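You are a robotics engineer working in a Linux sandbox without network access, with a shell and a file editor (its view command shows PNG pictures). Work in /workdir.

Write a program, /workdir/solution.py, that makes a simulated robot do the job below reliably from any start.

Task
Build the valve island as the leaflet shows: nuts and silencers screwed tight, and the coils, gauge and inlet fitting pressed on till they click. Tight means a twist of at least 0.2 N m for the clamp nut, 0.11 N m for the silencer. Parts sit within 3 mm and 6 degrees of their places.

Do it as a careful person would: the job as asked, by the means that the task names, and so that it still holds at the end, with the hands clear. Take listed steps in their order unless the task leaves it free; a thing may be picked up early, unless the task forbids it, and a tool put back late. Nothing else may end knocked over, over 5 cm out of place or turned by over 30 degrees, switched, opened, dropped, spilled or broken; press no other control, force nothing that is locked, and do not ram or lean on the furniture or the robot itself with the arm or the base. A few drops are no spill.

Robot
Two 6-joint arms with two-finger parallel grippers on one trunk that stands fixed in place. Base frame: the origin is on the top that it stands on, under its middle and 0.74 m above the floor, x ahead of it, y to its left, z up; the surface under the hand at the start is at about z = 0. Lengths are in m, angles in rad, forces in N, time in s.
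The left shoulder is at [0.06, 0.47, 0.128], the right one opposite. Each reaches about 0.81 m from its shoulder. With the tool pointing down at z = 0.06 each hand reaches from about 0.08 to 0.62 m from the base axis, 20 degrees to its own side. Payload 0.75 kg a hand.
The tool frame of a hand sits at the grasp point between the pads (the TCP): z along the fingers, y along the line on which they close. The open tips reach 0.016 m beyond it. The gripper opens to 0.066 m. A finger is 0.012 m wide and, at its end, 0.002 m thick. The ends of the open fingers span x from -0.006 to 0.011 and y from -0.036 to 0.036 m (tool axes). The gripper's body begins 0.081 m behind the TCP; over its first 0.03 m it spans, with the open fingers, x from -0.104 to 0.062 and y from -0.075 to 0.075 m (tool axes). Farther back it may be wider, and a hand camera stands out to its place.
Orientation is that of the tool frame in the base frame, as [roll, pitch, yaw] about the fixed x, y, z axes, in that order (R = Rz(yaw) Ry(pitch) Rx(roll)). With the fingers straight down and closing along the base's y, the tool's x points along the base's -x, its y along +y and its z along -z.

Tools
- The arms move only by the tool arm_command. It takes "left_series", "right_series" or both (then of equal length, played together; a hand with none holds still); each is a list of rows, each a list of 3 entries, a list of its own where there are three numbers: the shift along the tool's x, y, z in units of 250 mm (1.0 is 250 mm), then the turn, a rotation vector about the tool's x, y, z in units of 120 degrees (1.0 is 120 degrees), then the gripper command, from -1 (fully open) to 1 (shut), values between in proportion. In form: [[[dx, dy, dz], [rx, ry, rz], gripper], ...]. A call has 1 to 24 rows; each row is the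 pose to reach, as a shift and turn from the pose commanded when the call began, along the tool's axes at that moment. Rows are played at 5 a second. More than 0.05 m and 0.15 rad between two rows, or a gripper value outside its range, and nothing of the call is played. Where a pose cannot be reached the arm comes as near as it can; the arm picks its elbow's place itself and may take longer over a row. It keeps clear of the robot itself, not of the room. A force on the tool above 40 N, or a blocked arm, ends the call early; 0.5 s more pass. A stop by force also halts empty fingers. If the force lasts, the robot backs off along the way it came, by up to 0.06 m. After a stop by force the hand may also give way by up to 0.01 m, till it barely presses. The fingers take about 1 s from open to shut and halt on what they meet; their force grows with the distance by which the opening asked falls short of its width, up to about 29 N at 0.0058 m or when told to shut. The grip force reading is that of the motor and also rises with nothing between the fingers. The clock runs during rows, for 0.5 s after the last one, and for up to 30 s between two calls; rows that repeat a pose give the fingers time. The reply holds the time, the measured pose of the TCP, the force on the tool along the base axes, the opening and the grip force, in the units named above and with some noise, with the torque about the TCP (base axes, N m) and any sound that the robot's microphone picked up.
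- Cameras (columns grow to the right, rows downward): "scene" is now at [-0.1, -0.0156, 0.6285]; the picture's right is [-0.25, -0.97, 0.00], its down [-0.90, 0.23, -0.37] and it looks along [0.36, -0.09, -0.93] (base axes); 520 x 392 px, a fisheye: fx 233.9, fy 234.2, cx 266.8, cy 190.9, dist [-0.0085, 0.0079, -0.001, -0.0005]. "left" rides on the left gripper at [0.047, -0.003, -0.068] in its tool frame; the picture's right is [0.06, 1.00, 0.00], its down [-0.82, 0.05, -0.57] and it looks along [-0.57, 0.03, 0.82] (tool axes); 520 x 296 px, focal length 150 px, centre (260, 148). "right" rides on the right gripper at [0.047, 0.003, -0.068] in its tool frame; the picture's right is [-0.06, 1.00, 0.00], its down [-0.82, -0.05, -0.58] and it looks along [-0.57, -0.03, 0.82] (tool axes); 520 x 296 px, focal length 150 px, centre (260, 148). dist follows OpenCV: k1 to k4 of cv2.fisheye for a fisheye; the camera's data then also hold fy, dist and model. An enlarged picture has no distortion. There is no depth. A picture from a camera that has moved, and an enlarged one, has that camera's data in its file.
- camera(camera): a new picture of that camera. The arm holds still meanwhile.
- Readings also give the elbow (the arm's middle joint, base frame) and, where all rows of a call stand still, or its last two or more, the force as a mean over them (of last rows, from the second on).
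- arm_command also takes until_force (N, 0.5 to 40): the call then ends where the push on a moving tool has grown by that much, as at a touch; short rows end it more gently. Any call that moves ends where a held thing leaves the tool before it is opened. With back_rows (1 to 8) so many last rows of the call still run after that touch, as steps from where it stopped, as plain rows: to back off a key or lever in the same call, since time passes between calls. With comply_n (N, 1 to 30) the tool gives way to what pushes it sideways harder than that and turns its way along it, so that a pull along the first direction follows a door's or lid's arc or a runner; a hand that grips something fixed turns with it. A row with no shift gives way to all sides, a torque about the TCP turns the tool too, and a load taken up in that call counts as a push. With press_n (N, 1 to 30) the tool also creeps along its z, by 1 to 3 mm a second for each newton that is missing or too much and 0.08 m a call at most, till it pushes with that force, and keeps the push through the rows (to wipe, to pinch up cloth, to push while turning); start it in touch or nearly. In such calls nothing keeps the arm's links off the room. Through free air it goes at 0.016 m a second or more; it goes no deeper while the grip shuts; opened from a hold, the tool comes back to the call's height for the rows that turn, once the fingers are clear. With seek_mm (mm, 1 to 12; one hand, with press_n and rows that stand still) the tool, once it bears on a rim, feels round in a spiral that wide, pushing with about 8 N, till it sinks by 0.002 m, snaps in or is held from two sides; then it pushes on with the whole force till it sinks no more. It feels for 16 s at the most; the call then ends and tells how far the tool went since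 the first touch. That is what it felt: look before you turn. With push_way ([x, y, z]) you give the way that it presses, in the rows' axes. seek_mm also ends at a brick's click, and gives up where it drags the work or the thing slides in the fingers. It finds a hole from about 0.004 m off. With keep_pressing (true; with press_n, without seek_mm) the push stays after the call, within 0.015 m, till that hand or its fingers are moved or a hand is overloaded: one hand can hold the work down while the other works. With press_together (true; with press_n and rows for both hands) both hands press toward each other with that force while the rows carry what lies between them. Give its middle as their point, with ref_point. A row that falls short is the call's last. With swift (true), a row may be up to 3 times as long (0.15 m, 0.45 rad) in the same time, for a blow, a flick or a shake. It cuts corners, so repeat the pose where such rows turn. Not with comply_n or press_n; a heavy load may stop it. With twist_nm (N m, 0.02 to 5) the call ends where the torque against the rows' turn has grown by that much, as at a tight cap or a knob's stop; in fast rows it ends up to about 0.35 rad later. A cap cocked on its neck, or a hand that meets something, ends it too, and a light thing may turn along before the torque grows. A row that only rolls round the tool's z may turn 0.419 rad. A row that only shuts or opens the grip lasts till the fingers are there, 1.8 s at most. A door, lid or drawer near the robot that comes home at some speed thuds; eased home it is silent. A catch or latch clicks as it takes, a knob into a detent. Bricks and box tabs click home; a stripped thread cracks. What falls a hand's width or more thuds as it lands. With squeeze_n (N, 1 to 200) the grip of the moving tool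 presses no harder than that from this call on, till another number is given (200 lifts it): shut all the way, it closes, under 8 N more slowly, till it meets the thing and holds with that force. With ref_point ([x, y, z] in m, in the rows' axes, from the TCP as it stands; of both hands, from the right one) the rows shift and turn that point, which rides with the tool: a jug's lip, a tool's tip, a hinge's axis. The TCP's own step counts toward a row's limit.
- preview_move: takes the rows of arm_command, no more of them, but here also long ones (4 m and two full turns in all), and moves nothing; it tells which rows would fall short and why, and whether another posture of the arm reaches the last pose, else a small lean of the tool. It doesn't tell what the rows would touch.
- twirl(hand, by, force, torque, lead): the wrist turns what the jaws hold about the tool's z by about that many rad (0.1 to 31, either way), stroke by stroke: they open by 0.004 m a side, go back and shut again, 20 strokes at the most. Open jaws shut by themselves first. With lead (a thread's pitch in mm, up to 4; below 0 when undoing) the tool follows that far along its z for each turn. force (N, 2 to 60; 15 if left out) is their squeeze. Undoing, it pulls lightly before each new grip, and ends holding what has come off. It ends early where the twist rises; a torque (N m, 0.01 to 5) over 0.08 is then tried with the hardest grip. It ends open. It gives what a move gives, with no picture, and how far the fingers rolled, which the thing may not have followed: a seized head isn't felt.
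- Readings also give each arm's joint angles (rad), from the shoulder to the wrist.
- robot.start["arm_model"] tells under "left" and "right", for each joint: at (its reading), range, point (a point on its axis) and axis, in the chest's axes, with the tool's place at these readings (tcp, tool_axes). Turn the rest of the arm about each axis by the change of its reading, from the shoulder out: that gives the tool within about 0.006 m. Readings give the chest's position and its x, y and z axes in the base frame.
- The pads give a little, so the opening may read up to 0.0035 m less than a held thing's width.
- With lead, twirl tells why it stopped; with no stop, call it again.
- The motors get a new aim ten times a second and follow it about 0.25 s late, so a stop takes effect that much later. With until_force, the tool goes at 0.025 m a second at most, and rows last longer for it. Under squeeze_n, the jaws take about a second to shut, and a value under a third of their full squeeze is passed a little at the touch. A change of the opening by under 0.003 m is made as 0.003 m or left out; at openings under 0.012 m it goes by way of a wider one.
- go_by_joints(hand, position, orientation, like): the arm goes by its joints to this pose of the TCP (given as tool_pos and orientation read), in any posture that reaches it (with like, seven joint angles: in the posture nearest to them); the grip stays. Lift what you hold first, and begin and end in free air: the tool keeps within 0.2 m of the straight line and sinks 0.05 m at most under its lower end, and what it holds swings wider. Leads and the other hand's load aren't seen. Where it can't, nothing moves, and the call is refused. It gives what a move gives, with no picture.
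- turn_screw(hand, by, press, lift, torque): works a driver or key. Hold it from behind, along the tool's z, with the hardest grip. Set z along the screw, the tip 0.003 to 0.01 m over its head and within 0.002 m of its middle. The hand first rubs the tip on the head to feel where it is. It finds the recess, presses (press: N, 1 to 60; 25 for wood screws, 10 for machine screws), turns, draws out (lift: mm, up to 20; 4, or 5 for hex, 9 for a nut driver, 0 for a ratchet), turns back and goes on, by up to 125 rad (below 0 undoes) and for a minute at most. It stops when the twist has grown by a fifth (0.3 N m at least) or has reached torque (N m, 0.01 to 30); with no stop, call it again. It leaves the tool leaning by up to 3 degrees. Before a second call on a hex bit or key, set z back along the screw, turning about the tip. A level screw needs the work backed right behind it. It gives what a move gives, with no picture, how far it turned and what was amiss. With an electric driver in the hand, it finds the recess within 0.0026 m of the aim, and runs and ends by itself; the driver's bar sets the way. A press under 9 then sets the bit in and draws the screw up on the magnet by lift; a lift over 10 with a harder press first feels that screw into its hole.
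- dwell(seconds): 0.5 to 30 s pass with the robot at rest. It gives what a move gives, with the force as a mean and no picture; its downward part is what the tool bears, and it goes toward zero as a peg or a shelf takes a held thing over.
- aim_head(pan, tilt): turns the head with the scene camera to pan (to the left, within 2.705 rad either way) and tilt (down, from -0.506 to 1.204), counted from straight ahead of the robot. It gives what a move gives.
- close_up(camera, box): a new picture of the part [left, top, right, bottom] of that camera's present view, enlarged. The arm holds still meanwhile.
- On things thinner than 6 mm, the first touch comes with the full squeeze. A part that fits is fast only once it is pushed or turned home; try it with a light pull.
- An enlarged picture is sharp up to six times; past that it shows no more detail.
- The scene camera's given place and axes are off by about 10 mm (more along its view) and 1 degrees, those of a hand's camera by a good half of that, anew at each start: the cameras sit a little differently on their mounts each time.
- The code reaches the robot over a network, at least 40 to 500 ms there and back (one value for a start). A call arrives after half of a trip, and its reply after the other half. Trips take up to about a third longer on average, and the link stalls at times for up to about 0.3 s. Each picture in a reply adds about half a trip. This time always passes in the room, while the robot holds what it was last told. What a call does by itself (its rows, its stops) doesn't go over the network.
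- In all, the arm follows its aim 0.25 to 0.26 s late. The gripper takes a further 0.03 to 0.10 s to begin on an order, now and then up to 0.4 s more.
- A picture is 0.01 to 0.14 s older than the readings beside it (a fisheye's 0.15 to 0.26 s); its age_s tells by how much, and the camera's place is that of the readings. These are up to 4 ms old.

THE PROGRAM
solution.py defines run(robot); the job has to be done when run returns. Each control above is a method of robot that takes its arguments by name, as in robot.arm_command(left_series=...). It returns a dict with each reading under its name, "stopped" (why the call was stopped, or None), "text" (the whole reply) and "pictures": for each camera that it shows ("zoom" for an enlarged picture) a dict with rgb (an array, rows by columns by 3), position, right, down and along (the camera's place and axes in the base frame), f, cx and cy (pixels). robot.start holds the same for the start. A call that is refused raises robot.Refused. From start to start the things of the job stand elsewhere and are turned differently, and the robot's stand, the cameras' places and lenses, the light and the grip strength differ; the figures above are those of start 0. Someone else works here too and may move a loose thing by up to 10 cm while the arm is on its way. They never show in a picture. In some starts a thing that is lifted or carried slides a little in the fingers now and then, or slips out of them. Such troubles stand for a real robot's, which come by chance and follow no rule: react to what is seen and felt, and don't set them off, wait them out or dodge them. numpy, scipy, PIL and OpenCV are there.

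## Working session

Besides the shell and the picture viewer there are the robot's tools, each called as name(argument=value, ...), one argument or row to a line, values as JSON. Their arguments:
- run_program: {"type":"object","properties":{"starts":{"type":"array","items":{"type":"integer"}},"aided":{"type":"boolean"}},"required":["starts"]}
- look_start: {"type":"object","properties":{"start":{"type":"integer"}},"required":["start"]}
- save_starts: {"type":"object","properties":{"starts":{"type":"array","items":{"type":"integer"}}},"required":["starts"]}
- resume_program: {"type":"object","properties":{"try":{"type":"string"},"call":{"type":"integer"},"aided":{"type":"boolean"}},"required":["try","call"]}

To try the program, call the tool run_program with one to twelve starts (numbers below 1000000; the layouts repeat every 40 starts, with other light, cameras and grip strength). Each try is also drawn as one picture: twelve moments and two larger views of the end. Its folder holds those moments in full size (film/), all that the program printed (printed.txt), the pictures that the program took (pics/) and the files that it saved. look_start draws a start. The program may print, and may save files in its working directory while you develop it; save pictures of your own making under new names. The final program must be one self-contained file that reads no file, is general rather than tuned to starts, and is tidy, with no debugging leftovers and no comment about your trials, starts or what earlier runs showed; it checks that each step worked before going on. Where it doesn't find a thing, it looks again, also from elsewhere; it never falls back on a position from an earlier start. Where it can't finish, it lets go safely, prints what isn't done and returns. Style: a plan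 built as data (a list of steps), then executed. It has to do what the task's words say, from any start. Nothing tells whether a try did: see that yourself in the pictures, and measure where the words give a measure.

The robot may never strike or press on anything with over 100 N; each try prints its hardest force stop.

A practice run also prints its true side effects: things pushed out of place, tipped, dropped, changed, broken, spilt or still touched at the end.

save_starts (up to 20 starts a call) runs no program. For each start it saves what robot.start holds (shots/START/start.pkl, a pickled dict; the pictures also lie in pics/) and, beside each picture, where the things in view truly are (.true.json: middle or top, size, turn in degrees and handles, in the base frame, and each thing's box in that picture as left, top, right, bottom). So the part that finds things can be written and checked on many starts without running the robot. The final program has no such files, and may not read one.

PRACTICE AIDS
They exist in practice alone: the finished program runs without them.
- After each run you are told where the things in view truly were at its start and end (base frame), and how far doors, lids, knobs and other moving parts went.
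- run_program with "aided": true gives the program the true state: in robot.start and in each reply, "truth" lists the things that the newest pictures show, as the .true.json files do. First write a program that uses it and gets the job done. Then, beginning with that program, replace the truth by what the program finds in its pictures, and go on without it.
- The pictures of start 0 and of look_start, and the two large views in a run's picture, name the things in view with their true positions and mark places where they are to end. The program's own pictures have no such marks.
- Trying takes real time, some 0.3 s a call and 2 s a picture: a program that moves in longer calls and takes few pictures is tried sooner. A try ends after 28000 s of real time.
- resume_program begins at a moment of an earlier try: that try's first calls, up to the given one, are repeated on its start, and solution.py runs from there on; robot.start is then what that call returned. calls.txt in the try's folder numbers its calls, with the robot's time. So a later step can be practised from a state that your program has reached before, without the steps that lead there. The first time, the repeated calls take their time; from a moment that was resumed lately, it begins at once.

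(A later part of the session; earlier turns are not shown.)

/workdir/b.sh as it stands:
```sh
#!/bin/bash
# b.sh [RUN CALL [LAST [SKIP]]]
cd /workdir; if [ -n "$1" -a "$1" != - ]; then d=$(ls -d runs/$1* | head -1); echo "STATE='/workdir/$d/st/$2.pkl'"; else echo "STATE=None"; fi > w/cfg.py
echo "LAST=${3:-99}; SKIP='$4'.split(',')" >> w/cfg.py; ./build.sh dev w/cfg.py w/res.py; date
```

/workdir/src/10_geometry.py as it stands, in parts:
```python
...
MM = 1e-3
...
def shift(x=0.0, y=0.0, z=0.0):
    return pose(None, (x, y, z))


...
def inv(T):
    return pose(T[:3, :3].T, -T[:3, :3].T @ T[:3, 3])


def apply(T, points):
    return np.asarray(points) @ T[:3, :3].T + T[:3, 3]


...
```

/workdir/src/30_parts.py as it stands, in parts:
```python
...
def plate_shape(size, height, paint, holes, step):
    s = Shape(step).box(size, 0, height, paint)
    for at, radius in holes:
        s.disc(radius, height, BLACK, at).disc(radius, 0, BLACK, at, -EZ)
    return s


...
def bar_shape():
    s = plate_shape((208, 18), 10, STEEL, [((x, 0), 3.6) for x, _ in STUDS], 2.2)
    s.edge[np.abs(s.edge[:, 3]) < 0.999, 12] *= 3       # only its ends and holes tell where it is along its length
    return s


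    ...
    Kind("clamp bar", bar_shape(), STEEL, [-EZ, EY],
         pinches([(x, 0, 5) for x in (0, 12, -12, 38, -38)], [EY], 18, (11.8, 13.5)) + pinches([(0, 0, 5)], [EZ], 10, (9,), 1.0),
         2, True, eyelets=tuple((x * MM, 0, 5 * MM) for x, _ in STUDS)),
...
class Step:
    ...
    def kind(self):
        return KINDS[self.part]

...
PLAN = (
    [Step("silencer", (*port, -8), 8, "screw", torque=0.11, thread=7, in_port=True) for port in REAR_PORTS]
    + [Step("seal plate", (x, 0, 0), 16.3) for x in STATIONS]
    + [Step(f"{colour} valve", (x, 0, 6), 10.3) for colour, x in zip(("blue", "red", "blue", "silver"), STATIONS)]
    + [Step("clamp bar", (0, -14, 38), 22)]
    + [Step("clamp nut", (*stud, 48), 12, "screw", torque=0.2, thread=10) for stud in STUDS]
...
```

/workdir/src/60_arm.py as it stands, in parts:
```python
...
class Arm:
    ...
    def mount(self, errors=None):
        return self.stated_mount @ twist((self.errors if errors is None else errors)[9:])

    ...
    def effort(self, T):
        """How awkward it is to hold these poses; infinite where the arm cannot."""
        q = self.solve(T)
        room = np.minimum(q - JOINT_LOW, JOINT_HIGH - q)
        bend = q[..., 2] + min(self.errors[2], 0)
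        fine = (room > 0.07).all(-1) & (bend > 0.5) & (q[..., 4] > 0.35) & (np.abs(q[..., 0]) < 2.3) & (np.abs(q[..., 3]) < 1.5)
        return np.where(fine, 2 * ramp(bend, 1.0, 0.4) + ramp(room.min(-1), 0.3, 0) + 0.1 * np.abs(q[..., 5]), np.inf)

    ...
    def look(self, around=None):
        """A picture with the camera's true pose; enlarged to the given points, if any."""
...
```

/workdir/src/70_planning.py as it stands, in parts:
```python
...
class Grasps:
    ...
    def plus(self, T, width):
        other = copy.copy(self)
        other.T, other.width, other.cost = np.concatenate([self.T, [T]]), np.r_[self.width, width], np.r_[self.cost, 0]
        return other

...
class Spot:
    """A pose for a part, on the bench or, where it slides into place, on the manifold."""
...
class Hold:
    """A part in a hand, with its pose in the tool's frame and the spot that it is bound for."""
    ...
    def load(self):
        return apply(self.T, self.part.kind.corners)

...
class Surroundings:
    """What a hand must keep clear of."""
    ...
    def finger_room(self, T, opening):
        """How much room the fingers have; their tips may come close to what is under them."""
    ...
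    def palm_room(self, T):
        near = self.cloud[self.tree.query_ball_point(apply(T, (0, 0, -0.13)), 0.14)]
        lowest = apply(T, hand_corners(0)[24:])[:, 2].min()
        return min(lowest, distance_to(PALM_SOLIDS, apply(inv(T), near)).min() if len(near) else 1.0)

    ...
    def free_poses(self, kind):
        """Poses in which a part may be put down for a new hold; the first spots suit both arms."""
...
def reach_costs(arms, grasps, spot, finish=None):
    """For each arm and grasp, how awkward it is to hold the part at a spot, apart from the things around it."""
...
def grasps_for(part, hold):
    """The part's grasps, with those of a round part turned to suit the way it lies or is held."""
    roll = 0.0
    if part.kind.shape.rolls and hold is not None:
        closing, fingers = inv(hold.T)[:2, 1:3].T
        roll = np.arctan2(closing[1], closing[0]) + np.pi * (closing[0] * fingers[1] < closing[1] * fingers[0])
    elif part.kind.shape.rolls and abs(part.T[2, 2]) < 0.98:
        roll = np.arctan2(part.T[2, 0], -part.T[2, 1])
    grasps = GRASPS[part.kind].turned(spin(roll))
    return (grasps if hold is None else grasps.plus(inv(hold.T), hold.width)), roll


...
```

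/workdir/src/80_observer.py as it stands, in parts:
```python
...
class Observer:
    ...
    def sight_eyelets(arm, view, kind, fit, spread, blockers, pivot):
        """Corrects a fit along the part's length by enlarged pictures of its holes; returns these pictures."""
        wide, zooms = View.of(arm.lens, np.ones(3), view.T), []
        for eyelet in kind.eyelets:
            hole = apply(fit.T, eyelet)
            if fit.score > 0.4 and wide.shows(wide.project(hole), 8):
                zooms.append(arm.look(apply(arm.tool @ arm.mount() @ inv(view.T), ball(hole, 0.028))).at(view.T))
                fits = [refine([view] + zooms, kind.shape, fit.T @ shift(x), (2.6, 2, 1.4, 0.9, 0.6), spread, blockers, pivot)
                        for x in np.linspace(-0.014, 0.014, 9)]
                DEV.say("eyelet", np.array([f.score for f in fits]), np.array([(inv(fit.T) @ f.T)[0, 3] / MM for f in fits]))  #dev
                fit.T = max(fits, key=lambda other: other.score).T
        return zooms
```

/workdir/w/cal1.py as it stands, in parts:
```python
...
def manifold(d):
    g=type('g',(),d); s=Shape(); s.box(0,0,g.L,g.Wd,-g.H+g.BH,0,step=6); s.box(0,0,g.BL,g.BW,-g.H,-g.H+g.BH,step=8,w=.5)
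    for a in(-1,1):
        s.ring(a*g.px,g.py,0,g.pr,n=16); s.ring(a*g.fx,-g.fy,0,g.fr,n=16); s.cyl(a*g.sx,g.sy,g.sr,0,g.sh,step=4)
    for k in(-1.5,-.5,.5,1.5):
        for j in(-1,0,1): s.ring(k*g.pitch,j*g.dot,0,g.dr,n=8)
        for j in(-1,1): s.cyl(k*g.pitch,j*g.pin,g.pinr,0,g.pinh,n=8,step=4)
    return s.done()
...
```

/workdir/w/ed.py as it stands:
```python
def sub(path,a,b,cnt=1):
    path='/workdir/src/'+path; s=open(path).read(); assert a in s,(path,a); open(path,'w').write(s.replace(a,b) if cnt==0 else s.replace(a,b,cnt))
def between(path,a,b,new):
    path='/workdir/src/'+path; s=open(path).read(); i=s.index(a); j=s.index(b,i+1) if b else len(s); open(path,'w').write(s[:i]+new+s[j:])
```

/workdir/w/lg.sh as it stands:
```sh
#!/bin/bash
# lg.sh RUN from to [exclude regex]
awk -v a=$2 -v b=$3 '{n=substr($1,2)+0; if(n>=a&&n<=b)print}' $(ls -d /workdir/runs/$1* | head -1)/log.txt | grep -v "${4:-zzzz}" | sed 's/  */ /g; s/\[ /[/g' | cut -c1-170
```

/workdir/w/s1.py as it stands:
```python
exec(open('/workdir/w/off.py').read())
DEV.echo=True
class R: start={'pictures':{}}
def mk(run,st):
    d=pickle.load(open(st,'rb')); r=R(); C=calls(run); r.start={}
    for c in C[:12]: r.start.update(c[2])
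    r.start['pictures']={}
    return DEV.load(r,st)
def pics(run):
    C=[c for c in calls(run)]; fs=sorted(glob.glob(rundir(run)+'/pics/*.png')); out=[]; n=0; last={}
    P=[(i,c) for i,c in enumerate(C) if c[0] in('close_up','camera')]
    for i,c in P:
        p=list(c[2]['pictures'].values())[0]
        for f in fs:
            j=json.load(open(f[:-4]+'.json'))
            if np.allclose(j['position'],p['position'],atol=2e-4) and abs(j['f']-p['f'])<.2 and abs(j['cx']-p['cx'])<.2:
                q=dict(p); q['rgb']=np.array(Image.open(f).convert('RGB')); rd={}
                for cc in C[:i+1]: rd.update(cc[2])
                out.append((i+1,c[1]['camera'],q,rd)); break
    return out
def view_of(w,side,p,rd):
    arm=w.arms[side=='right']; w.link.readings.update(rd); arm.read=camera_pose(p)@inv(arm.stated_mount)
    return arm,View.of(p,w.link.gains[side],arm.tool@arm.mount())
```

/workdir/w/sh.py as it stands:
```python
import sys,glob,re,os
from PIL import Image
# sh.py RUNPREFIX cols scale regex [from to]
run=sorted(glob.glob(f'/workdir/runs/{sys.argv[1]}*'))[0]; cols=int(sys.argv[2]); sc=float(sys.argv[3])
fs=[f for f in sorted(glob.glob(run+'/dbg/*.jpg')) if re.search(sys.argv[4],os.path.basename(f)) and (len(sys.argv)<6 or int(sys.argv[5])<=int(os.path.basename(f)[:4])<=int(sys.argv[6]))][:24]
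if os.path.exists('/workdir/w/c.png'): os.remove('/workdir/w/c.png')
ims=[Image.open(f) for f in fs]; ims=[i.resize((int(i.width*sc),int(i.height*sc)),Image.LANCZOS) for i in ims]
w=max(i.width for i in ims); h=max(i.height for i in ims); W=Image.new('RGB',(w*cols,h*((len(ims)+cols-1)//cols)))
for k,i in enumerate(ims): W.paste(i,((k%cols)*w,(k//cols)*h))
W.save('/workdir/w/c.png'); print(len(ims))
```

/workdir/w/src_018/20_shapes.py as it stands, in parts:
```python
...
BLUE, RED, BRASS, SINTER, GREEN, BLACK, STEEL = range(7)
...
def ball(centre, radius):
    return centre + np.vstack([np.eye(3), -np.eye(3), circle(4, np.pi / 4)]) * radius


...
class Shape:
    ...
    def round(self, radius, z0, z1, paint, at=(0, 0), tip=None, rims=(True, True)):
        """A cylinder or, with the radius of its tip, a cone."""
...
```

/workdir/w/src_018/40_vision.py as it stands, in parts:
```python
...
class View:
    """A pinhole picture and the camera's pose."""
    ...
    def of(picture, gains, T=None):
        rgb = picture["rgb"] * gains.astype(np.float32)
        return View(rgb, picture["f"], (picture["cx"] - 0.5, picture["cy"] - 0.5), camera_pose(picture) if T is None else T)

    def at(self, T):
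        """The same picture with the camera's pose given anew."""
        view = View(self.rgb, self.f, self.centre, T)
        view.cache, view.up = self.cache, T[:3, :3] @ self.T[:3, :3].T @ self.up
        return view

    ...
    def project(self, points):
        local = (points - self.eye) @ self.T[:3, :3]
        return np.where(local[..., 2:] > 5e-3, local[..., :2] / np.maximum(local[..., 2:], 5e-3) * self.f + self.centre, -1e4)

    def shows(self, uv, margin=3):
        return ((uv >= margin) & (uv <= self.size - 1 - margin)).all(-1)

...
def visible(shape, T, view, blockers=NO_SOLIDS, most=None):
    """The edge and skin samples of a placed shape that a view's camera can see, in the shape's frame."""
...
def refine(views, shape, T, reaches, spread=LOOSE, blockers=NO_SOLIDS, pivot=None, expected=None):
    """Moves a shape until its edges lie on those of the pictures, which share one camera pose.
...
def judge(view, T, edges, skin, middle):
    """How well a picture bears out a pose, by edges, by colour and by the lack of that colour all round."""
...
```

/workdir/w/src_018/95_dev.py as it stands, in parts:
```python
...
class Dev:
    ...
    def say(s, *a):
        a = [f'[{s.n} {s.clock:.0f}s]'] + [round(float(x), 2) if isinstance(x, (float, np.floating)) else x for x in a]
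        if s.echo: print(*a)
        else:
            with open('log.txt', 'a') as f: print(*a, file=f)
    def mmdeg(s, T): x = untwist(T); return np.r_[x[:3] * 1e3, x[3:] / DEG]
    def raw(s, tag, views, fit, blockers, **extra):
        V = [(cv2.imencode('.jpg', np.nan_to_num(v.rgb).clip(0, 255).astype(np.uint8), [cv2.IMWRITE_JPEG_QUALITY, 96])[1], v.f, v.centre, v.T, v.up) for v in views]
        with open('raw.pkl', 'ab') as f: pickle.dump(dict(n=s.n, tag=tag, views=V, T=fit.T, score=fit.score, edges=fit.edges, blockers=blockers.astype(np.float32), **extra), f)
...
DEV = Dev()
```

```bash
cd /workdir; w/lg.sh 020 425 900 | cut -c1-170 | head -50; python3 w/sh.py 020 3 1.0 'bar|held|island' 425 450
```

```text
[425 0s] STEP 10 clamp bar
[425 0s] hop clamp bar left cost 0.75 legs 1 slant 0.0 checked 2 [402.15 132.82 1.45 -0.38 -1.29 76.32] -> [245.45 -54.21 70.38 0. 0. 89.02]
[430 861s] eyelet [0.64 0.54 0.63 0.98 0.96 0.96 0.62 0.65 0.63] [-15.35 -8.94 -7.13 -3.58 -0.31 -0.34 6.87 3.76 11.17]
[431 861s] eyelet [0.47 0.56 0.57 0.55 0.7 0.86 0.71 0.73 0.79] [-16.76 -11.89 -6.03 -3.69 2.55 3.52 8.58 11.16 15.13]
[431 861s] part clamp bar 0.96 [-1.24 2.57 -3.6 ] low -3.83
[431 861s] hop clamp bar left cost 0.7 legs 1 slant 0.0 checked 2 [400.79 135.28 1.68 -0.61 0.79 76.11] -> [245.45 -54.21 70.38 0. 0. 89.02]
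[433 866s] at grasp [-1.27 1.35 -2.47 0.05 -0.08 -0.31]
[434 868s] at grasp [-1.36 1.71 -2.43 -0.29 -0.21 -0.19]
[435 869s] gripped 17.5 18.0 32.5
[440 876s] eyelet [0.59 0.6 0.81 0.83 0.83 0.83 0.83 0.83 0.57] [-15.17 -11.53 -6.83 -2.7 0. 0.14 0.55 0.73 10.22]
[441 876s] eyelet [0.39 0.44 0.53 0.53 0.72 0.71 0.7 0.69 0.75] [-13.18 -11.48 -7.07 -2.67 -0.12 0.2 0.23 0.55 15.61]
[441 876s] held 0.75 [14.94 -0.38 -2.12] [-0.22 0.86 -0.82]
[441 876s] hop clamp bar left cost 0.64 legs 1 slant 1.07 checked 2 [400.79 135.28 1.68 -0.61 0.79 76.11] -> [245.45 -54.21 70.38 0. 0. 89.02]
[444 880s] eyelet [0.6 0.62 0.6 0.86 0.86 0.86 0.86 0.6 0.57] [-14.35 -11.19 -7.19 -7.01 -7.05 -7.26 -6.84 2.25 9.77]
[444 880s] held 0.75 [-15.36 0.16 0.05] [-0.06 0.19 0.05]
[444 880s] hop clamp bar left cost 0.21 legs 1 slant 1.26 checked 2 [400.79 135.28 1.68 -0.61 0.79 76.11] -> [245.45 -54.21 70.38 0. 0. 89.02]
[448 883s] eyelet [0.6 0.6 0.81 0.83 0.84 0.84 0.84 0.84 0.56] [-14.85 -10.26 -6.92 -3.24 -0. 0.55 0.5 0.67 15.64]
[448 883s] held 0.74 [0.1 -0.03 0.03] [0.1 -0.01 -0.02]
[448 883s] island 0.69 900.86 [-0.07 0.47 -1.06] [-0.23 -0.16 0.08]
[448 883s] off [0.37 -1.1 42.51 0.15 -0.04 0.01]
[450 890s] settled 1 [0.26 0.29 28.44 -0.07 0.35 0.1 ]
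[452 890s] eyelet [0.62 0.61 0.62 0.84 0.86 0.85 0.86 0.86 0.57] [-13.87 -10.39 -7.09 -3.73 -0.01 3.33 1. 1. 15.56]
[452 890s] held 0.71 [0.51 0.03 -0.1 ] [0.03 -0.02 0.07]
[452 890s] island 0.65 939.91 [-0.05 0.37 -1.1 ] [-0.26 -0.23 0.16]
[452 890s] off [1.06 -0.19 28.26 -0.07 0.21 -0.1 ]
[454 895s] settled 1 [-0.76 -0.22 27.17 -0.36 0.48 -0.04]
[455 897s] lowered to 17.0 [-2.47 0.86 24.08 -0.06 0.81 -0.11] [-3.0, 7.9, 4.2]
[456 898s] lowered to 13.0 [-3.4 0.24 24.57 -0.32 1.28 -0.08] [-0.3, -1.9, 15.4]
[457 905s] > arm_command {'press_n': 8, 'seek_mm': 4} the left tool went since the first touch: [0.0003, 0.0037, -0.0143] | stopped in row 2 (left hand): it sank and bear
[458 906s] > arm_command {'until_force': 1} stopped in row 2 (left hand): the force on the tool changed by as much as was asked
[458 906s] pushed 1 [0.3, -2.2, 2.6] [245.75 -16.68 95.48]
[458 906s] FELT [0.01 -0.25 10.46 -0.71 1.76 0.2 ]
[459 908s] lowered to -1.5 [-0.4 -0.34 9.66 -0.35 0.93 0.26] [-4.7, 13.3, 12.2]
[460 909s] lowered to -4.0 [-0.36 -0.31 9.56 -0.24 0.81 0.25] [-3.0, 7.2, 19.2]
[461 911s] lowered to -7.0 [-0.26 -0.33 9.56 -0.35 0.81 0.25] [-2.7, 5.8, 23.6]
[463 911s] eyelet [0.59 0.61 0.82 0.81 0.82 0.83 0.83 0.59 0.59] [-14.17 -7.22 -6.96 -3.72 -0.02 2.75 2.8 9.02 10.01]
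[463 911s] held 0.77 [1.96 -0.05 -0.61] [0.42 -1.14 0.29]
[463 911s] island 0.61 922.41 [-0.37 0.55 -1.23] [-0.3 -0.68 0.29]
[463 911s] off [1.38 -0.93 10.87 0.48 1.89 -0.25]
[464 915s] > arm_command {'until_force': 8} stopped in row 5 (left hand): the force on the tool changed by as much as was asked
[464 915s] pushed 8 [1.1, -3.1, -5.3] [245.11 -18.06 86.47]
[465 916s] lowered to -1.5 [1.18 0.29 4.87 -0.21 0.35 -0.09] [-3.1, 10.5, -1.3]
[466 918s] lowered to -4.0 [0.31 -0.04 2.33 0.07 0.27 0.04] [-4.3, 11.4, -1.1]
[467 919s] lowered to -7.0 [0.85 0.01 0.14 0.11 0.15 -0.01] [0.5, 1.6, 3.1]
[469 919s] eyelet [0.6 0.59 0.82 0.86 0.85 0.85 0.85 0.58 0.57] [-15.09 -8.93 -8.1 -1.66 -0.08 -0.12 -0.07 7.68 9.17]
[470 919s] eyelet [0.47 0.58 0.58 0.56 0.75 0.79 0.8 0.8 0.81] [-13.12 -7.6 -6.42 -2.91 0.65 4.51 4.53 10.68 16.33]
[470 919s] held 0.74 [13.3 0.14 -1.6 ] [0.09 -5.54 0.03]
[470 919s] island 0.59 909.55 [-0.05 -0.02 -1.65] [0.11 -0.43 0.43]
[470 919s] off [14.25 -0.65 4.83 0.37 6.01 -0.45]
[470 919s] SETBACK the clamp bar does not go down to its seat
5
```

View /workdir/w/c.png

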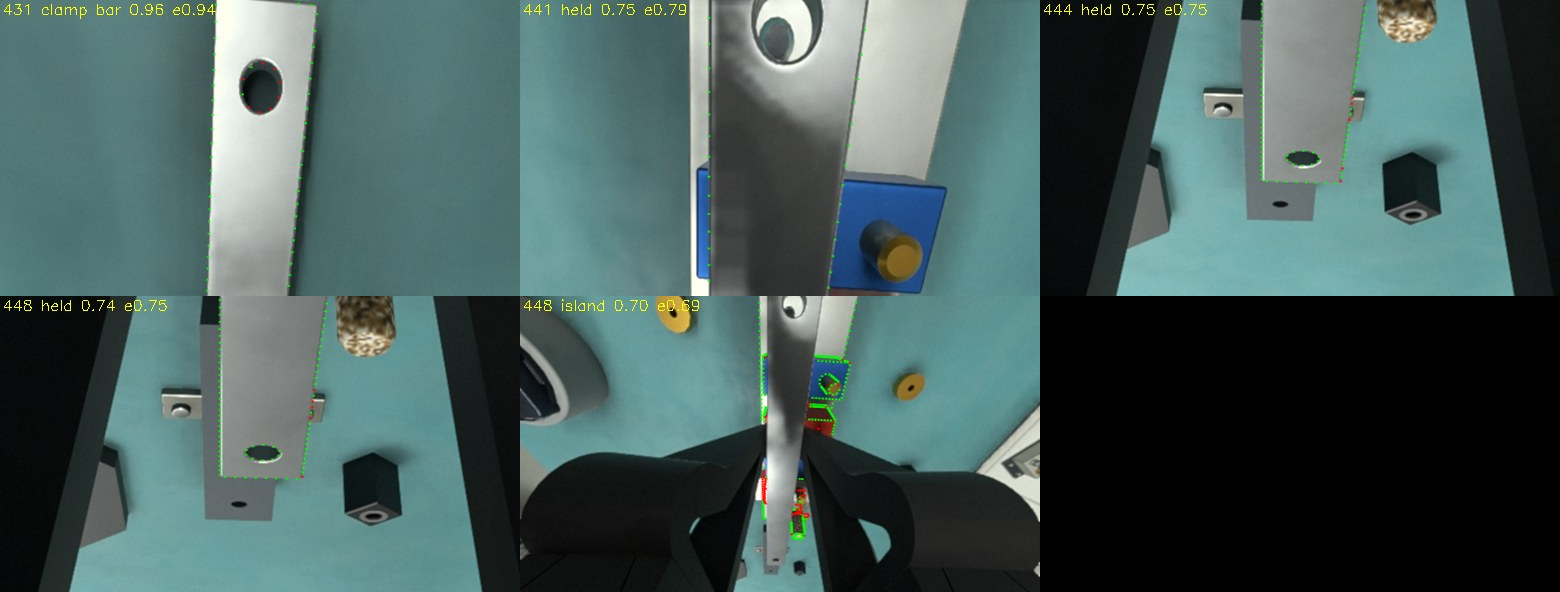

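```bash
cd /workdir; python3 - <<'E'
exec(open('/workdir/w/ed.py').read())
between('80_observer.py',"        wide, zooms = View.of(arm.lens",None,'''        wide, to_base = View.of(arm.lens, np.ones(3), view.T), arm.tool @ arm.mount() @ inv(view.T)
        holes = [apply(fit.T, eyelet) for eyelet in kind.eyelets if fit.score > 0.4]
        zooms = [arm.look(apply(to_base, ball(hole, 0.025))).at(view.T) for hole in holes if wide.shows(wide.project(hole), -5)]

        def borne_out(T):
            checks = [judge(zoom, T, *visible(kind.shape, T, zoom, blockers), apply(T, pivot)) for zoom in zooms]
            return sum(check.edges * check.seen for check in checks)

        if zooms:
            poses = [refine([view] + zooms, kind.shape, fit.T @ shift(x), (2.6, 2, 1.4, 0.9, 0.6), spread, blockers, pivot).T
                     for x in np.linspace(-0.014, 0.014, 9)]
            DEV.say("eyelet", np.round([borne_out(T) for T in poses]), np.round([(inv(fit.T) @ T)[0, 3] / MM for T in poses]))  #dev
            fit.T = max(poses, key=borne_out)
        return zooms
''')
sub('30_parts.py',"plate_shape((208, 18), 10, STEEL, [((x, 0), 3.6)","plate_shape((207.6, 17.6), 10, STEEL, [((x, 0), 3.75)")
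E
cat > w/rw.py <<'E'
exec(open('/workdir/w/s1.py').read())
def raws(run,tags=None):
    out=[]
    for d in sorted(glob.glob(f'/workdir/runs/{run}*')):
      if not os.path.exists(d+'/raw.pkl'): continue
      with open(d+'/raw.pkl','rb') as f:
        while True:
            try: r=pickle.load(f)
            except EOFError: break
            r['run']=os.path.basename(d)
            if tags is None or r['tag'] in tags: out.append(r)
    return out
def views(r):
    V=[]
    for j,f,c,T,up in r['views']:
        v=View(cv2.imdecode(j,1).astype(np.float32),f,c,T); v.up=up; V.append(v)
    return V
E
cat > w/t1.py <<'E'
exec(open('/workdir/w/rw.py').read())
w=mk('020','/workdir/runs/018_start1/st/425.pkl'); r=[x for x in raws('020',['held'])][-1]
part=[p for p in w.bench.loose if p.kind.name=='clamp bar'][0]; w.bench.loose.remove(part)
h=Hold(w.arms[0],part,r['T'],.018,None); print(mmdeg(h.T))
seat=w.bench.manifold@PLAN[10].T; A=Surroundings(w.bench,part)
for S in part.kind.symmetries:
    T=seat@S@inv(h.T); print(mmdeg(T),w.arms[0].effort(T),A.finger_room(T,.024),A.palm_room(T))
st=A.free_poses(part.kind); print(len(st))
g,_=grasps_for(part,h); print([float(reach_costs(w.arms,g,Spot(T))[len(g.T)-1].round(1)) for T in st])
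E
python3 w/t1.py
```

```text
[ -21.75    0.09   11.53 -179.14    0.27   -8.53]
[ 245.27  -74.76   83.92  122.9  -125.39    5.15] 0.968361398417612 -1.0 0.059913414323506456
[ 245.63  -33.65   83.92 -126.06 -123.56   -6.7 ] 0.5728079737283662 -1.0 0.0603563945919218
[244.93 -74.76  66.84   3.82   4.77 -90.73] inf -0.010332635834220444 -0.1658276400441868
[245.97 -33.66  66.84  -4.75   3.8   89.12] inf -0.011638769575871115 -0.1658276400441868
150
[inf, inf, inf, inf, inf, inf, inf, inf, inf, inf, inf, inf, inf, inf, inf, inf, inf, inf, inf, inf, inf, inf, inf, inf, inf, inf, inf, inf, inf, inf, inf, inf, inf, inf, inf, inf, inf, inf, inf, inf, inf, inf, inf, inf, inf, inf, inf, inf, inf, inf, inf, inf, inf, inf, inf, inf, inf, inf, inf, inf, inf, inf, inf, inf, inf, inf, inf, inf, inf, inf, inf, inf, inf, inf, inf, inf, inf, inf, inf, inf, inf, inf, inf, inf, inf, inf, inf, inf, inf, inf, inf, inf, inf, inf, inf, inf, inf, inf, inf, inf, inf, inf, inf, inf, inf, inf, inf, inf, inf, inf, inf, inf, inf, inf, inf, inf, inf, inf, inf, inf, inf, inf, inf, inf, inf, inf, inf, inf, inf, inf, inf, inf, inf, inf, inf, inf, inf, inf, inf, inf, inf, inf, inf, inf, inf, inf, inf, inf, inf, inf]
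```

```bash
cd /workdir; python3 - <<'E'
exec(open('/workdir/w/ed.py').read())
sub('70_planning.py',"grasps.plus(inv(hold.T), hold.width)","grasps.plus(inv(hold.T) @ shift(z=-3 * MM), hold.width)")
sub('30_parts.py',"18, (11.8, 13.5))","18, (12.6, 14))")
E
./b.sh; free -m
```

```text
2500 solution.py
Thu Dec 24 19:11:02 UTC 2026
               total        used        free      shared  buff/cache   available
Mem:            3984         310        3602          13         293        3674
Swap:              0           0           0
```

run_program(
  starts=[0,2,3,7,22,29],
)

```text
start 0: the program ran to its end; ended at 1266 s after 576 calls; force stops 2, the hardest at 47 N; side effects: none; picture: runs/021_start0/film.png
truly, at the start (base frame, m): clamp bar middle [0.174, -0.081, 0.005], turned 59.0 degrees; seal plate middle [0.28, 0.237, 0.017], turned -90.0 degrees; blue valve middle [0.127, 0.08, 0.028], turned 42.0 degrees; seal plate middle [0.28, 0.189, 0.017], turned -90.0 degrees; red valve middle [0.377, 0.105, 0.028], turned -5.0 degrees; seal plate middle [0.28, 0.141, 0.017], turned -90.0 degrees; blue valve middle [0.441, 0.131, 0.028], turned -114.0 degrees; seal plate middle [0.28, 0.093, 0.017], turned -90.0 degrees; silver valve middle [0.632, 0.045, 0.028], turned 22.0 degrees; solenoid coil middle [0.448, 0.06, 0.013], turned 142.0 degrees; solenoid coil middle [0.478, -0.252, 0.013], turned -117.0 degrees; solenoid coil middle [0.41, -0.061, 0.013], turned 171.0 degrees; solenoid coil middle [0.416, -0.261, 0.013], turned -71.0 degrees; clamp nut middle [0.441, -0.138, 0.008], turned 73.0 degrees; clamp nut middle [0.377, -0.403, 0.008], turned 107.0 degrees; silencer middle [0.24, -0.4, 0.009], turned 142.0 degrees
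truly, at the end (base frame, m): clamp bar middle [0.174, -0.081, 0.005], turned 59.0 degrees; seal plate middle [0.3, -0.09, 0.035], turned -90.0 degrees; blue valve middle [0.127, 0.08, 0.028], turned 42.0 degrees; seal plate middle [0.3, -0.13, 0.035], turned 90.0 degrees; red valve middle [0.377, 0.105, 0.028], turned -5.0 degrees; seal plate middle [0.3, -0.17, 0.035], turned 90.0 degrees; blue valve middle [0.441, 0.131, 0.028], turned -114.0 degrees; seal plate middle [0.281, 0.096, 0.017], turned -90.0 degrees; silver valve middle [0.632, 0.045, 0.028], turned 22.0 degrees; solenoid coil middle [0.448, 0.06, 0.013], turned 142.0 degrees; solenoid coil middle [0.478, -0.252, 0.013], turned -117.0 degrees; solenoid coil middle [0.41, -0.061, 0.013], turned 171.0 degrees; solenoid coil middle [0.416, -0.261, 0.013], turned -71.0 degrees; clamp nut middle [0.441, -0.138, 0.008], turned 73.0 degrees; clamp nut middle [0.377, -0.403, 0.008], turned 107.0 degrees; silencer middle [0.318, -0.288, 0.048], turned -136.0 degrees
silencer: the silencer does not go in
silencer: the silencer does not go in
silencer: no hand can bring the silencer to its place
silencer: no hand can bring the silencer to its place
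silencer: the right arm does not get there
silencer: the silencer is not where it was
silencer: no steady view of the silencer
silencer: no steady view of the silencer
silencer: the silencer does not go in
silencer: the silencer has slipped out of the fingers
silencer: the silencer is not where it was
seal plate: the seal plate does not go down to its seat
seal plate: no hand can bring the seal plate to its place
seal plate: no hand can bring the seal plate to its place
seal plate: no hand can bring the seal plate to its place
seal plate: no hand can bring the seal plate to its place
seal plate: no hand can bring the seal plate to its place
seal plate: no hand can bring the seal plate to its place
seal plate: no hand can bring the seal plate to its place
not done: seal plate

start 2: the program ran to its end; ended at 351 s after 130 calls; force stops 0; side effects: none; picture: runs/021_start2/film.png
truly, at the start (base frame, m): clamp bar middle [0.217, -0.134, 0.005], turned 101.0 degrees; seal plate middle [0.28, 0.337, 0.017], turned -90.0 degrees; blue valve middle [0.461, 0.28, 0.028], turned 146.0 degrees; seal plate middle [0.28, 0.289, 0.017], turned -90.0 degrees; red valve middle [0.491, -0.089, 0.028], turned 172.0 degrees; seal plate middle [0.28, 0.241, 0.017], turned -90.0 degrees; blue valve middle [0.423, -0.111, 0.028], turned -30.0 degrees; seal plate middle [0.28, 0.193, 0.017], turned -90.0 degrees; silver valve middle [0.396, 0.355, 0.028], turned -67.0 degrees; solenoid coil middle [0.36, -0.08, 0.013], turned 104.0 degrees; solenoid coil middle [0.463, -0.212, 0.013], turned 128.0 degrees; solenoid coil middle [0.357, -0.261, 0.013], turned 82.0 degrees; solenoid coil middle [0.474, -0.4, 0.013], turned 112.0 degrees; clamp nut middle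 [0.362, 0.177, 0.008], turned -88.0 degrees; clamp nut middle [0.123, 0.037, 0.008], turned -98.0 degrees; silencer middle [0.41, -0.028, 0.009], turned -169.0 degrees
truly, at the end (base frame, m): clamp bar middle [0.217, -0.134, 0.005], turned 101.0 degrees; seal plate middle [0.28, 0.337, 0.017], turned -90.0 degrees; blue valve middle [0.461, 0.28, 0.028], turned 146.0 degrees; seal plate middle [0.28, 0.289, 0.017], turned -90.0 degrees; red valve middle [0.491, -0.089, 0.028], turned 172.0 degrees; seal plate middle [0.28, 0.241, 0.017], turned -90.0 degrees; blue valve middle [0.423, -0.111, 0.028], turned -30.0 degrees; seal plate middle [0.28, 0.193, 0.017], turned -90.0 degrees; silver valve middle [0.396, 0.355, 0.028], turned -67.0 degrees; solenoid coil middle [0.36, -0.08, 0.013], turned 104.0 degrees; solenoid coil middle [0.463, -0.212, 0.013], turned 128.0 degrees; solenoid coil middle [0.357, -0.261, 0.013], turned 82.0 degrees; solenoid coil middle [0.474, -0.4, 0.013], turned 112.0 degrees; clamp nut middle [0.362, 0.177, 0.008], turned -88.0 degrees; clamp nut middle [0.123, 0.037, 0.008], turned -98.0 degrees; silencer middle [0.41, -0.032, 0.009], turned -166.0 degrees
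silencer: the manifold is not seen well enough
silencer: the silencer does not go in
silencer: the manifold is not seen well enough
silencer: the manifold is not seen well enough
silencer: the manifold is not seen well enough
silencer: the manifold is not seen well enough
silencer: the manifold is not seen well enough
silencer: the manifold is not seen well enough
not done: silencer

start 3: the program ran to its end; ended at 1572 s after 769 calls; force stops 6, the hardest at 52 N; side effects: none; picture: runs/021_start3/film.png
truly, at the start (base frame, m): clamp bar middle [0.428, 0.061, 0.005], turned 177.0 degrees; seal plate middle [0.28, 0.237, 0.017], turned -90.0 degrees; blue valve middle [0.141, 0.255, 0.028], turned 163.0 degrees; seal plate middle [0.28, 0.189, 0.017], turned -90.0 degrees; red valve middle [0.522, 0.128, 0.028], turned -87.0 degrees; seal plate middle [0.28, 0.141, 0.017], turned -90.0 degrees; blue valve middle [0.394, -0.088, 0.028], turned 9.0 degrees; seal plate middle [0.28, 0.093, 0.017], turned -90.0 degrees; silver valve middle [0.427, 0.261, 0.028], turned -149.0 degrees; solenoid coil middle [0.363, -0.164, 0.013], turned -165.0 degrees; solenoid coil middle [0.443, -0.384, 0.013], turned -112.0 degrees; solenoid coil middle [0.392, -0.527, 0.013], turned -14.0 degrees; solenoid coil middle [0.353, -0.612, 0.013], turned 30.0 degrees; clamp nut middle [0.333, -0.344, 0.008], turned 42.0 degrees; clamp nut middle [0.246, -0.171, 0.008], turned 127.0 degrees; silencer middle [0.23, -0.441, 0.009], turned -98.0 degrees
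truly, at the end (base frame, m): clamp bar middle [0.287, -0.151, 0.075], turned 90.0 degrees; seal plate middle [0.3, -0.09, 0.035], turned 91.0 degrees; blue valve middle [0.3, -0.09, 0.066], turned -90.0 degrees; seal plate middle [0.3, -0.13, 0.035], turned 90.0 degrees; red valve middle [0.3, -0.13, 0.066], turned -90.0 degrees; seal plate middle [0.301, -0.17, 0.035], turned 90.0 degrees; blue valve middle [0.301, -0.169, 0.066], turned -90.0 degrees; seal plate middle [0.3, -0.21, 0.035], turned 90.0 degrees; silver valve middle [0.301, -0.21, 0.066], turned -90.0 degrees; solenoid coil middle [0.363, -0.164, 0.013], turned -165.0 degrees; solenoid coil middle [0.443, -0.384, 0.013], turned -112.0 degrees; solenoid coil middle [0.392, -0.527, 0.013], turned -14.0 degrees; solenoid coil middle [0.353, -0.612, 0.013], turned 30.0 degrees; clamp nut middle [0.334, -0.344, 0.008], turned 42.0 degrees; clamp nut middle [0.286, -0.058, 0.089], turned -89.0 degrees; silencer middle [0.318, -0.012, 0.048], turned 106.0 degrees
silencer: the right arm was stopped: stopped in row 4 (right hand): the force on the tool passed its limit at 47 N (the readings are from after the stop); the commanded pose is now the measured one
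clamp nut: the clamp nut has slipped out of the fingers
clamp nut: the clamp nut does not go in
clamp nut: the clamp nut does not go in
clamp nut: the right arm was stopped: stopped in row 4 (right hand): the force on the tool passed its limit at 40 N (the readings are from after the stop); the commanded pose is now the measured one
clamp nut: the right arm was stopped: stopped in row 2 (right hand): the force on the tool passed its limit at 43 N (the readings are from after the stop); the commanded pose is now the measured one
clamp nut: the right arm was stopped: stopped in row 4 (right hand): the force on the tool passed its limit at 40 N (the readings are from after the stop); the commanded pose is now the measured one
clamp nut: the right arm was stopped: stopped in row 3 (right hand): the force on the tool passed its limit at 40 N (the readings are from after the stop); the commanded pose is now the measured one
not done: clamp nut

start 7: the program ran to its end; ended at 655 s after 244 calls; force stops 0; side effects: none; picture: runs/021_start7/film.png
truly, at the start (base frame, m): clamp bar middle [0.186, 0.128, 0.005], turned -103.0 degrees; seal plate middle [0.28, 0.437, 0.017], turned -90.0 degrees; blue valve middle [0.593, 0.389, 0.028], turned -152.0 degrees; seal plate middle [0.28, 0.389, 0.017], turned -90.0 degrees; red valve middle [0.434, 0.08, 0.028], turned 10.0 degrees; seal plate middle [0.28, 0.341, 0.017], turned -90.0 degrees; blue valve middle [0.092, 0.296, 0.028], turned 36.0 degrees; seal plate middle [0.28, 0.293, 0.017], turned -90.0 degrees; silver valve middle [0.365, 0.318, 0.028], turned -50.0 degrees; solenoid coil middle [0.532, 0.073, 0.013], turned 73.0 degrees; solenoid coil middle [0.45, -0.012, 0.013], turned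 171.0 degrees; solenoid coil middle [0.354, -0.165, 0.013], turned -118.0 degrees; solenoid coil middle [0.414, -0.136, 0.013], turned 119.0 degrees; clamp nut middle [0.222, -0.102, 0.008], turned 27.0 degrees; clamp nut middle [0.388, 0.181, 0.008], turned -125.0 degrees; silencer middle [0.462, -0.246, 0.009], turned -136.0 degrees
truly, at the end (base frame, m): clamp bar middle [0.186, 0.128, 0.005], turned -103.0 degrees; seal plate middle [0.28, 0.437, 0.017], turned -90.0 degrees; blue valve middle [0.593, 0.389, 0.028], turned -152.0 degrees; seal plate middle [0.28, 0.389, 0.017], turned -90.0 degrees; red valve middle [0.434, 0.08, 0.028], turned 10.0 degrees; seal plate middle [0.28, 0.341, 0.017], turned -90.0 degrees; blue valve middle [0.092, 0.296, 0.028], turned 36.0 degrees; seal plate middle [0.28, 0.293, 0.017], turned -90.0 degrees; silver valve middle [0.365, 0.318, 0.028], turned -50.0 degrees; solenoid coil middle [0.532, 0.073, 0.013], turned 73.0 degrees; solenoid coil middle [0.45, -0.012, 0.013], turned 171.0 degrees; solenoid coil middle [0.354, -0.165, 0.013], turned -118.0 degrees; solenoid coil middle [0.414, -0.136, 0.013], turned 119.0 degrees; clamp nut middle [0.222, -0.102, 0.008], turned 27.0 degrees; clamp nut middle [0.388, 0.181, 0.008], turned -125.0 degrees; silencer middle [0.099, 0.072, 0.009], turned 65.0 degrees
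silencer: the manifold is not seen well enough
silencer: the manifold is not seen well enough
silencer: the silencer does not go in
silencer: the silencer does not go in
silencer: the silencer does not go in
silencer: the manifold is not seen well enough
not done: silencer

start 22: the program ran to its end; ended at 510 s after 198 calls; force stops 0; side effects: none; picture: runs/021_start22/film.png
truly, at the start (base frame, m): clamp bar middle [0.421, -0.042, 0.005], turned -94.0 degrees; seal plate middle [0.28, 0.387, 0.017], turned -90.0 degrees; blue valve middle [0.487, 0.357, 0.028], turned 87.0 degrees; seal plate middle [0.28, 0.339, 0.017], turned -90.0 degrees; red valve middle [0.528, 0.437, 0.028], turned 26.0 degrees; seal plate middle [0.28, 0.291, 0.017], turned -90.0 degrees; blue valve middle [0.165, -0.034, 0.028], turned 71.0 degrees; seal plate middle [0.28, 0.243, 0.017], turned -90.0 degrees; silver valve middle [0.392, 0.276, 0.028], turned -62.0 degrees; solenoid coil middle [0.246, -0.086, 0.013], turned 32.0 degrees; solenoid coil middle [0.171, -0.195, 0.013], turned 152.0 degrees; solenoid coil middle [0.392, -0.181, 0.013], turned -157.0 degrees; solenoid coil middle [0.164, -0.137, 0.013], turned 177.0 degrees; clamp nut middle [0.494, 0.245, 0.008], turned -169.0 degrees; clamp nut middle [0.413, 0.204, 0.008], turned -14.0 degrees; silencer middle [0.443, -0.031, 0.016], turned 79.0 degrees
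truly, at the end (base frame, m): clamp bar middle [0.421, -0.042, 0.005], turned -94.0 degrees; seal plate middle [0.28, 0.387, 0.017], turned -90.0 degrees; blue valve middle [0.487, 0.357, 0.028], turned 87.0 degrees; seal plate middle [0.28, 0.339, 0.017], turned -90.0 degrees; red valve middle [0.528, 0.437, 0.028], turned 26.0 degrees; seal plate middle [0.28, 0.291, 0.017], turned -90.0 degrees; blue valve middle [0.165, -0.034, 0.028], turned 71.0 degrees; seal plate middle [0.28, 0.243, 0.017], turned -90.0 degrees; silver valve middle [0.392, 0.276, 0.028], turned -62.0 degrees; solenoid coil middle [0.246, -0.086, 0.013], turned 32.0 degrees; solenoid coil middle [0.171, -0.195, 0.013], turned 152.0 degrees; solenoid coil middle [0.392, -0.181, 0.013], turned -157.0 degrees; solenoid coil middle [0.164, -0.137, 0.013], turned 177.0 degrees; clamp nut middle [0.494, 0.245, 0.008], turned -169.0 degrees; clamp nut middle [0.413, 0.204, 0.008], turned -14.0 degrees; silencer middle [0.114, 0.049, 0.009], turned 150.0 degrees
silencer: the fingers did not get down beside the silencer
silencer: the manifold is not seen well enough
silencer: the silencer does not go in
silencer: the manifold is not seen well enough
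silencer: the silencer does not go in
silencer: the manifold is not seen well enough
not done: silencer

start 29: the program ran to its end; ended at 1150 s after 646 calls; force stops 0; side effects: none; picture: runs/021_start29/film.png
truly, at the start (base frame, m): clamp bar middle [0.372, 0.003, 0.005], turned -113.0 degrees; seal plate middle [0.23, 0.337, 0.017], turned -90.0 degrees; blue valve middle [0.317, 0.158, 0.028], turned 19.0 degrees; seal plate middle [0.23, 0.289, 0.017], turned -90.0 degrees; red valve middle [0.32, 0.311, 0.028], turned 57.0 degrees; seal plate middle [0.23, 0.241, 0.017], turned -90.0 degrees; blue valve middle [0.101, 0.057, 0.028], turned -149.0 degrees; seal plate middle [0.23, 0.193, 0.017], turned -90.0 degrees; silver valve middle [0.315, 0.407, 0.028], turned -123.0 degrees; solenoid coil middle [0.146, -0.089, 0.013], turned 158.0 degrees; solenoid coil middle [0.374, -0.416, 0.013], turned 178.0 degrees; solenoid coil middle [0.289, -0.311, 0.013], turned 5.0 degrees; solenoid coil middle [0.202, -0.553, 0.013], turned -32.0 degrees; clamp nut middle [0.384, -0.165, 0.008], turned -10.0 degrees; clamp nut middle [0.199, 0.012, 0.008], turned -155.0 degrees; silencer middle [0.442, -0.279, 0.009], turned -2.0 degrees
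truly, at the end (base frame, m): clamp bar middle [0.236, -0.05, 0.075], turned -90.0 degrees; seal plate middle [0.25, 0.01, 0.035], turned -90.0 degrees; blue valve middle [0.25, 0.01, 0.066], turned -90.0 degrees; seal plate middle [0.25, -0.03, 0.035], turned -90.0 degrees; red valve middle [0.25, -0.03, 0.066], turned -90.0 degrees; seal plate middle [0.25, -0.07, 0.035], turned 90.0 degrees; blue valve middle [0.25, -0.07, 0.066], turned -90.0 degrees; seal plate middle [0.25, -0.11, 0.035], turned 90.0 degrees; silver valve middle [0.25, -0.11, 0.066], turned -90.0 degrees; solenoid coil middle [0.146, -0.089, 0.013], turned 158.0 degrees; solenoid coil middle [0.374, -0.416, 0.013], turned 178.0 degrees; solenoid coil middle [0.289, -0.311, 0.013], turned 5.0 degrees; solenoid coil middle [0.202, -0.553, 0.013], turned -32.0 degrees; clamp nut middle [0.384, -0.165, 0.008], turned -10.0 degrees; clamp nut middle [0.199, 0.012, 0.008], turned -155.0 degrees; silencer middle [0.268, 0.088, 0.048], turned -174.0 degrees
silencer: the fingers did not close on the silencer
silencer: the silencer is not where it was
silencer: the silencer does not go in
silencer: the right arm was stopped: stopped in row 6 (right hand): the held thing left the tool; the commanded pose is now the measured one
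silencer: the silencer does not go in
silencer: the right arm was stopped: stopped in row 5 (right hand): the held thing left the tool; the commanded pose is now the measured one
clamp bar: the clamp bar does not sit at its place
clamp bar: no hand can bring the clamp bar to its place
clamp bar: no hand can bring the clamp bar to its place
clamp bar: no hand can bring the clamp bar to its place
clamp bar: no hand can bring the clamp bar to its place
clamp bar: no hand can bring the clamp bar to its place
clamp bar: no hand can bring the clamp bar to its place
clamp bar: no hand can bring the clamp bar to its place
not done: clamp bar
```

```bash
cd /workdir; w/lg.sh 021_start2 0 90 'calibrated' | cut -c1-150 | head -42; python3 w/sh.py 021_start2 4 0.9 'island' 0 130; cp w/c.png w/a.png;  python3 w/sh.py 021_start7 4 0.9 'island' 0 130
```

```text
[38 105s] survey [] missing [] strays []
[38 105s] saved real 128 cpu 36
[38 105s] STEP 0 silencer
[38 105s] hop silencer left cost 9.46 legs 2 slant 45.0 checked 4 [413.39 -52.63 8.75 -90.76 -3.56 7.37] -> [316.42 86.8 23.94 0. 0. -30.42]
[41 127s] part silencer 0.75 [-1.18 -1.4 -0.86] low -3.0
[41 127s] hop silencer left cost 10.59 legs 2 slant 45.0 checked 4 [413.33 -53.84 9.29 -86.95 15.32 31.48] -> [316.42 86.8 23.94 0. 0. -30.42]
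[44 136s] at grasp [-2.5 -1.19 -1.26 0.37 -0.22 -0.13]
[45 138s] at grasp [-2.42 -0.87 -1.19 0.24 -0.36 -0.16]
[46 139s] gripped 16.6 18.0 29.8
[50 148s] held 0.69 [2.42 0.45 -3.47] [0.04 -4.28 0.41]
[50 148s] island 0.0 0.0 [-0. 0. 0.] [0. 0. 0.]
[50 148s] SETBACK the manifold is not seen well enough
[51 152s] hop silencer left cost 7.78 legs 2 slant 48.93 checked 4 [413.33 -53.84 9.29 -86.95 15.32 31.48] -> [316.42 86.8 23.94 0. 0. -75.42]
[53 156s] held 0.71 [-2.08 -0.03 2. ] [0.99 -0.34 -1.46]
[53 156s] island 0.84 143.88 [-0.69 -0.35 0.03] [0.08 0.19 -0.25]
[53 156s] off [-0.34 1.63 25.37 -0.3 -0.55 -0. ]
[58 166s] settled 4 [-0. -0.97 10.4 -0.08 0.1 -0.09]
[59 166s] held 0.64 [-0.17 -0.05 0.23] [1.25 3.16 0.01]
[59 166s] island 0.83 144.19 [-0.42 -0.53 -0.25] [0.21 0.22 -0.3 ]
[59 166s] off [-0.14 1.53 10.76 3.15 -0.13 -0. ]
[62 173s] settled 3 [-0.64 -0.2 10.27 -0.05 0.09 0.19]
[63 176s] lowered to 3.0 [-0.22 0.34 9.12 0.44 -0.03 0.16] [-10.4, 11.5, 12.9]
[64 176s] held 0.65 [0.09 0.09 -0.15] [0.12 0.25 0.27]
[64 176s] island 0.82 148.18 [-0.44 -0.67 -0.41] [0.19 0.21 -0.3 ]
[64 176s] off [-0.12 1.24 9.44 0.7 0.2 0. ]
[65 194s] > arm_command {'press_n': 8, 'seek_mm': 4} the left tool went since the first touch: [-0.0009, 0.0017, -0.0008]
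[66 195s] > arm_command {'until_force': 1} stopped in row 4 (left hand): the force on the tool changed by as much as was asked
[66 195s] pushed 1 [-0.4, 0.7, 0.2] [303.21 87.87 68.86]
[66 195s] FELT [-0.14 0.88 9.31 2.63 -2.49 -0.61]
[67 195s] held 0.67 [0.16 -0.15 0.1 ] [-1.02 -2.26 0.57]
[67 195s] island 0.85 148.18 [-0.35 -1.11 -1.31] [0.02 0.16 -0.37]
[67 195s] off [-0.78 0.66 10.05 0.45 -1.88 -0. ]
[69 199s] held 0.67 [0.39 -0.1 -0.05] [-1.39 0.62 0.45]
[69 199s] island 0.83 132.92 [-0.76 -0.68 -0.32] [0.18 0.14 -0.23]
[69 199s] off [0.13 0.49 22.78 0.32 -0.63 0. ]
[70 203s] settled 0 [-0.6 0.2 9.47 -0.19 -0.13 0.28]
[71 203s] held 0.66 [0. 0.12 0.46] [0.58 1.01 -1.01]
[71 203s] island 0.84 148.18 [-0.24 -1.04 -1.11] [0.07 0.04 -0.39]
[71 203s] off [-0.65 0.83 10.09 0.67 -0.57 -0. ]
[75 210s] settled 4 [-0.65 0.37 10. 0.19 -0.52 -0.1 ]
[76 212s] lowered to 3.0 [-0.56 0.3 9.8 -0.23 -0.63 0.5 ] [-9.5, 16.1, 18.1]
[77 212s] held 0.69 [0.17 0.14 -0.28] [1.87 1.1 -1. ]
19
15
```

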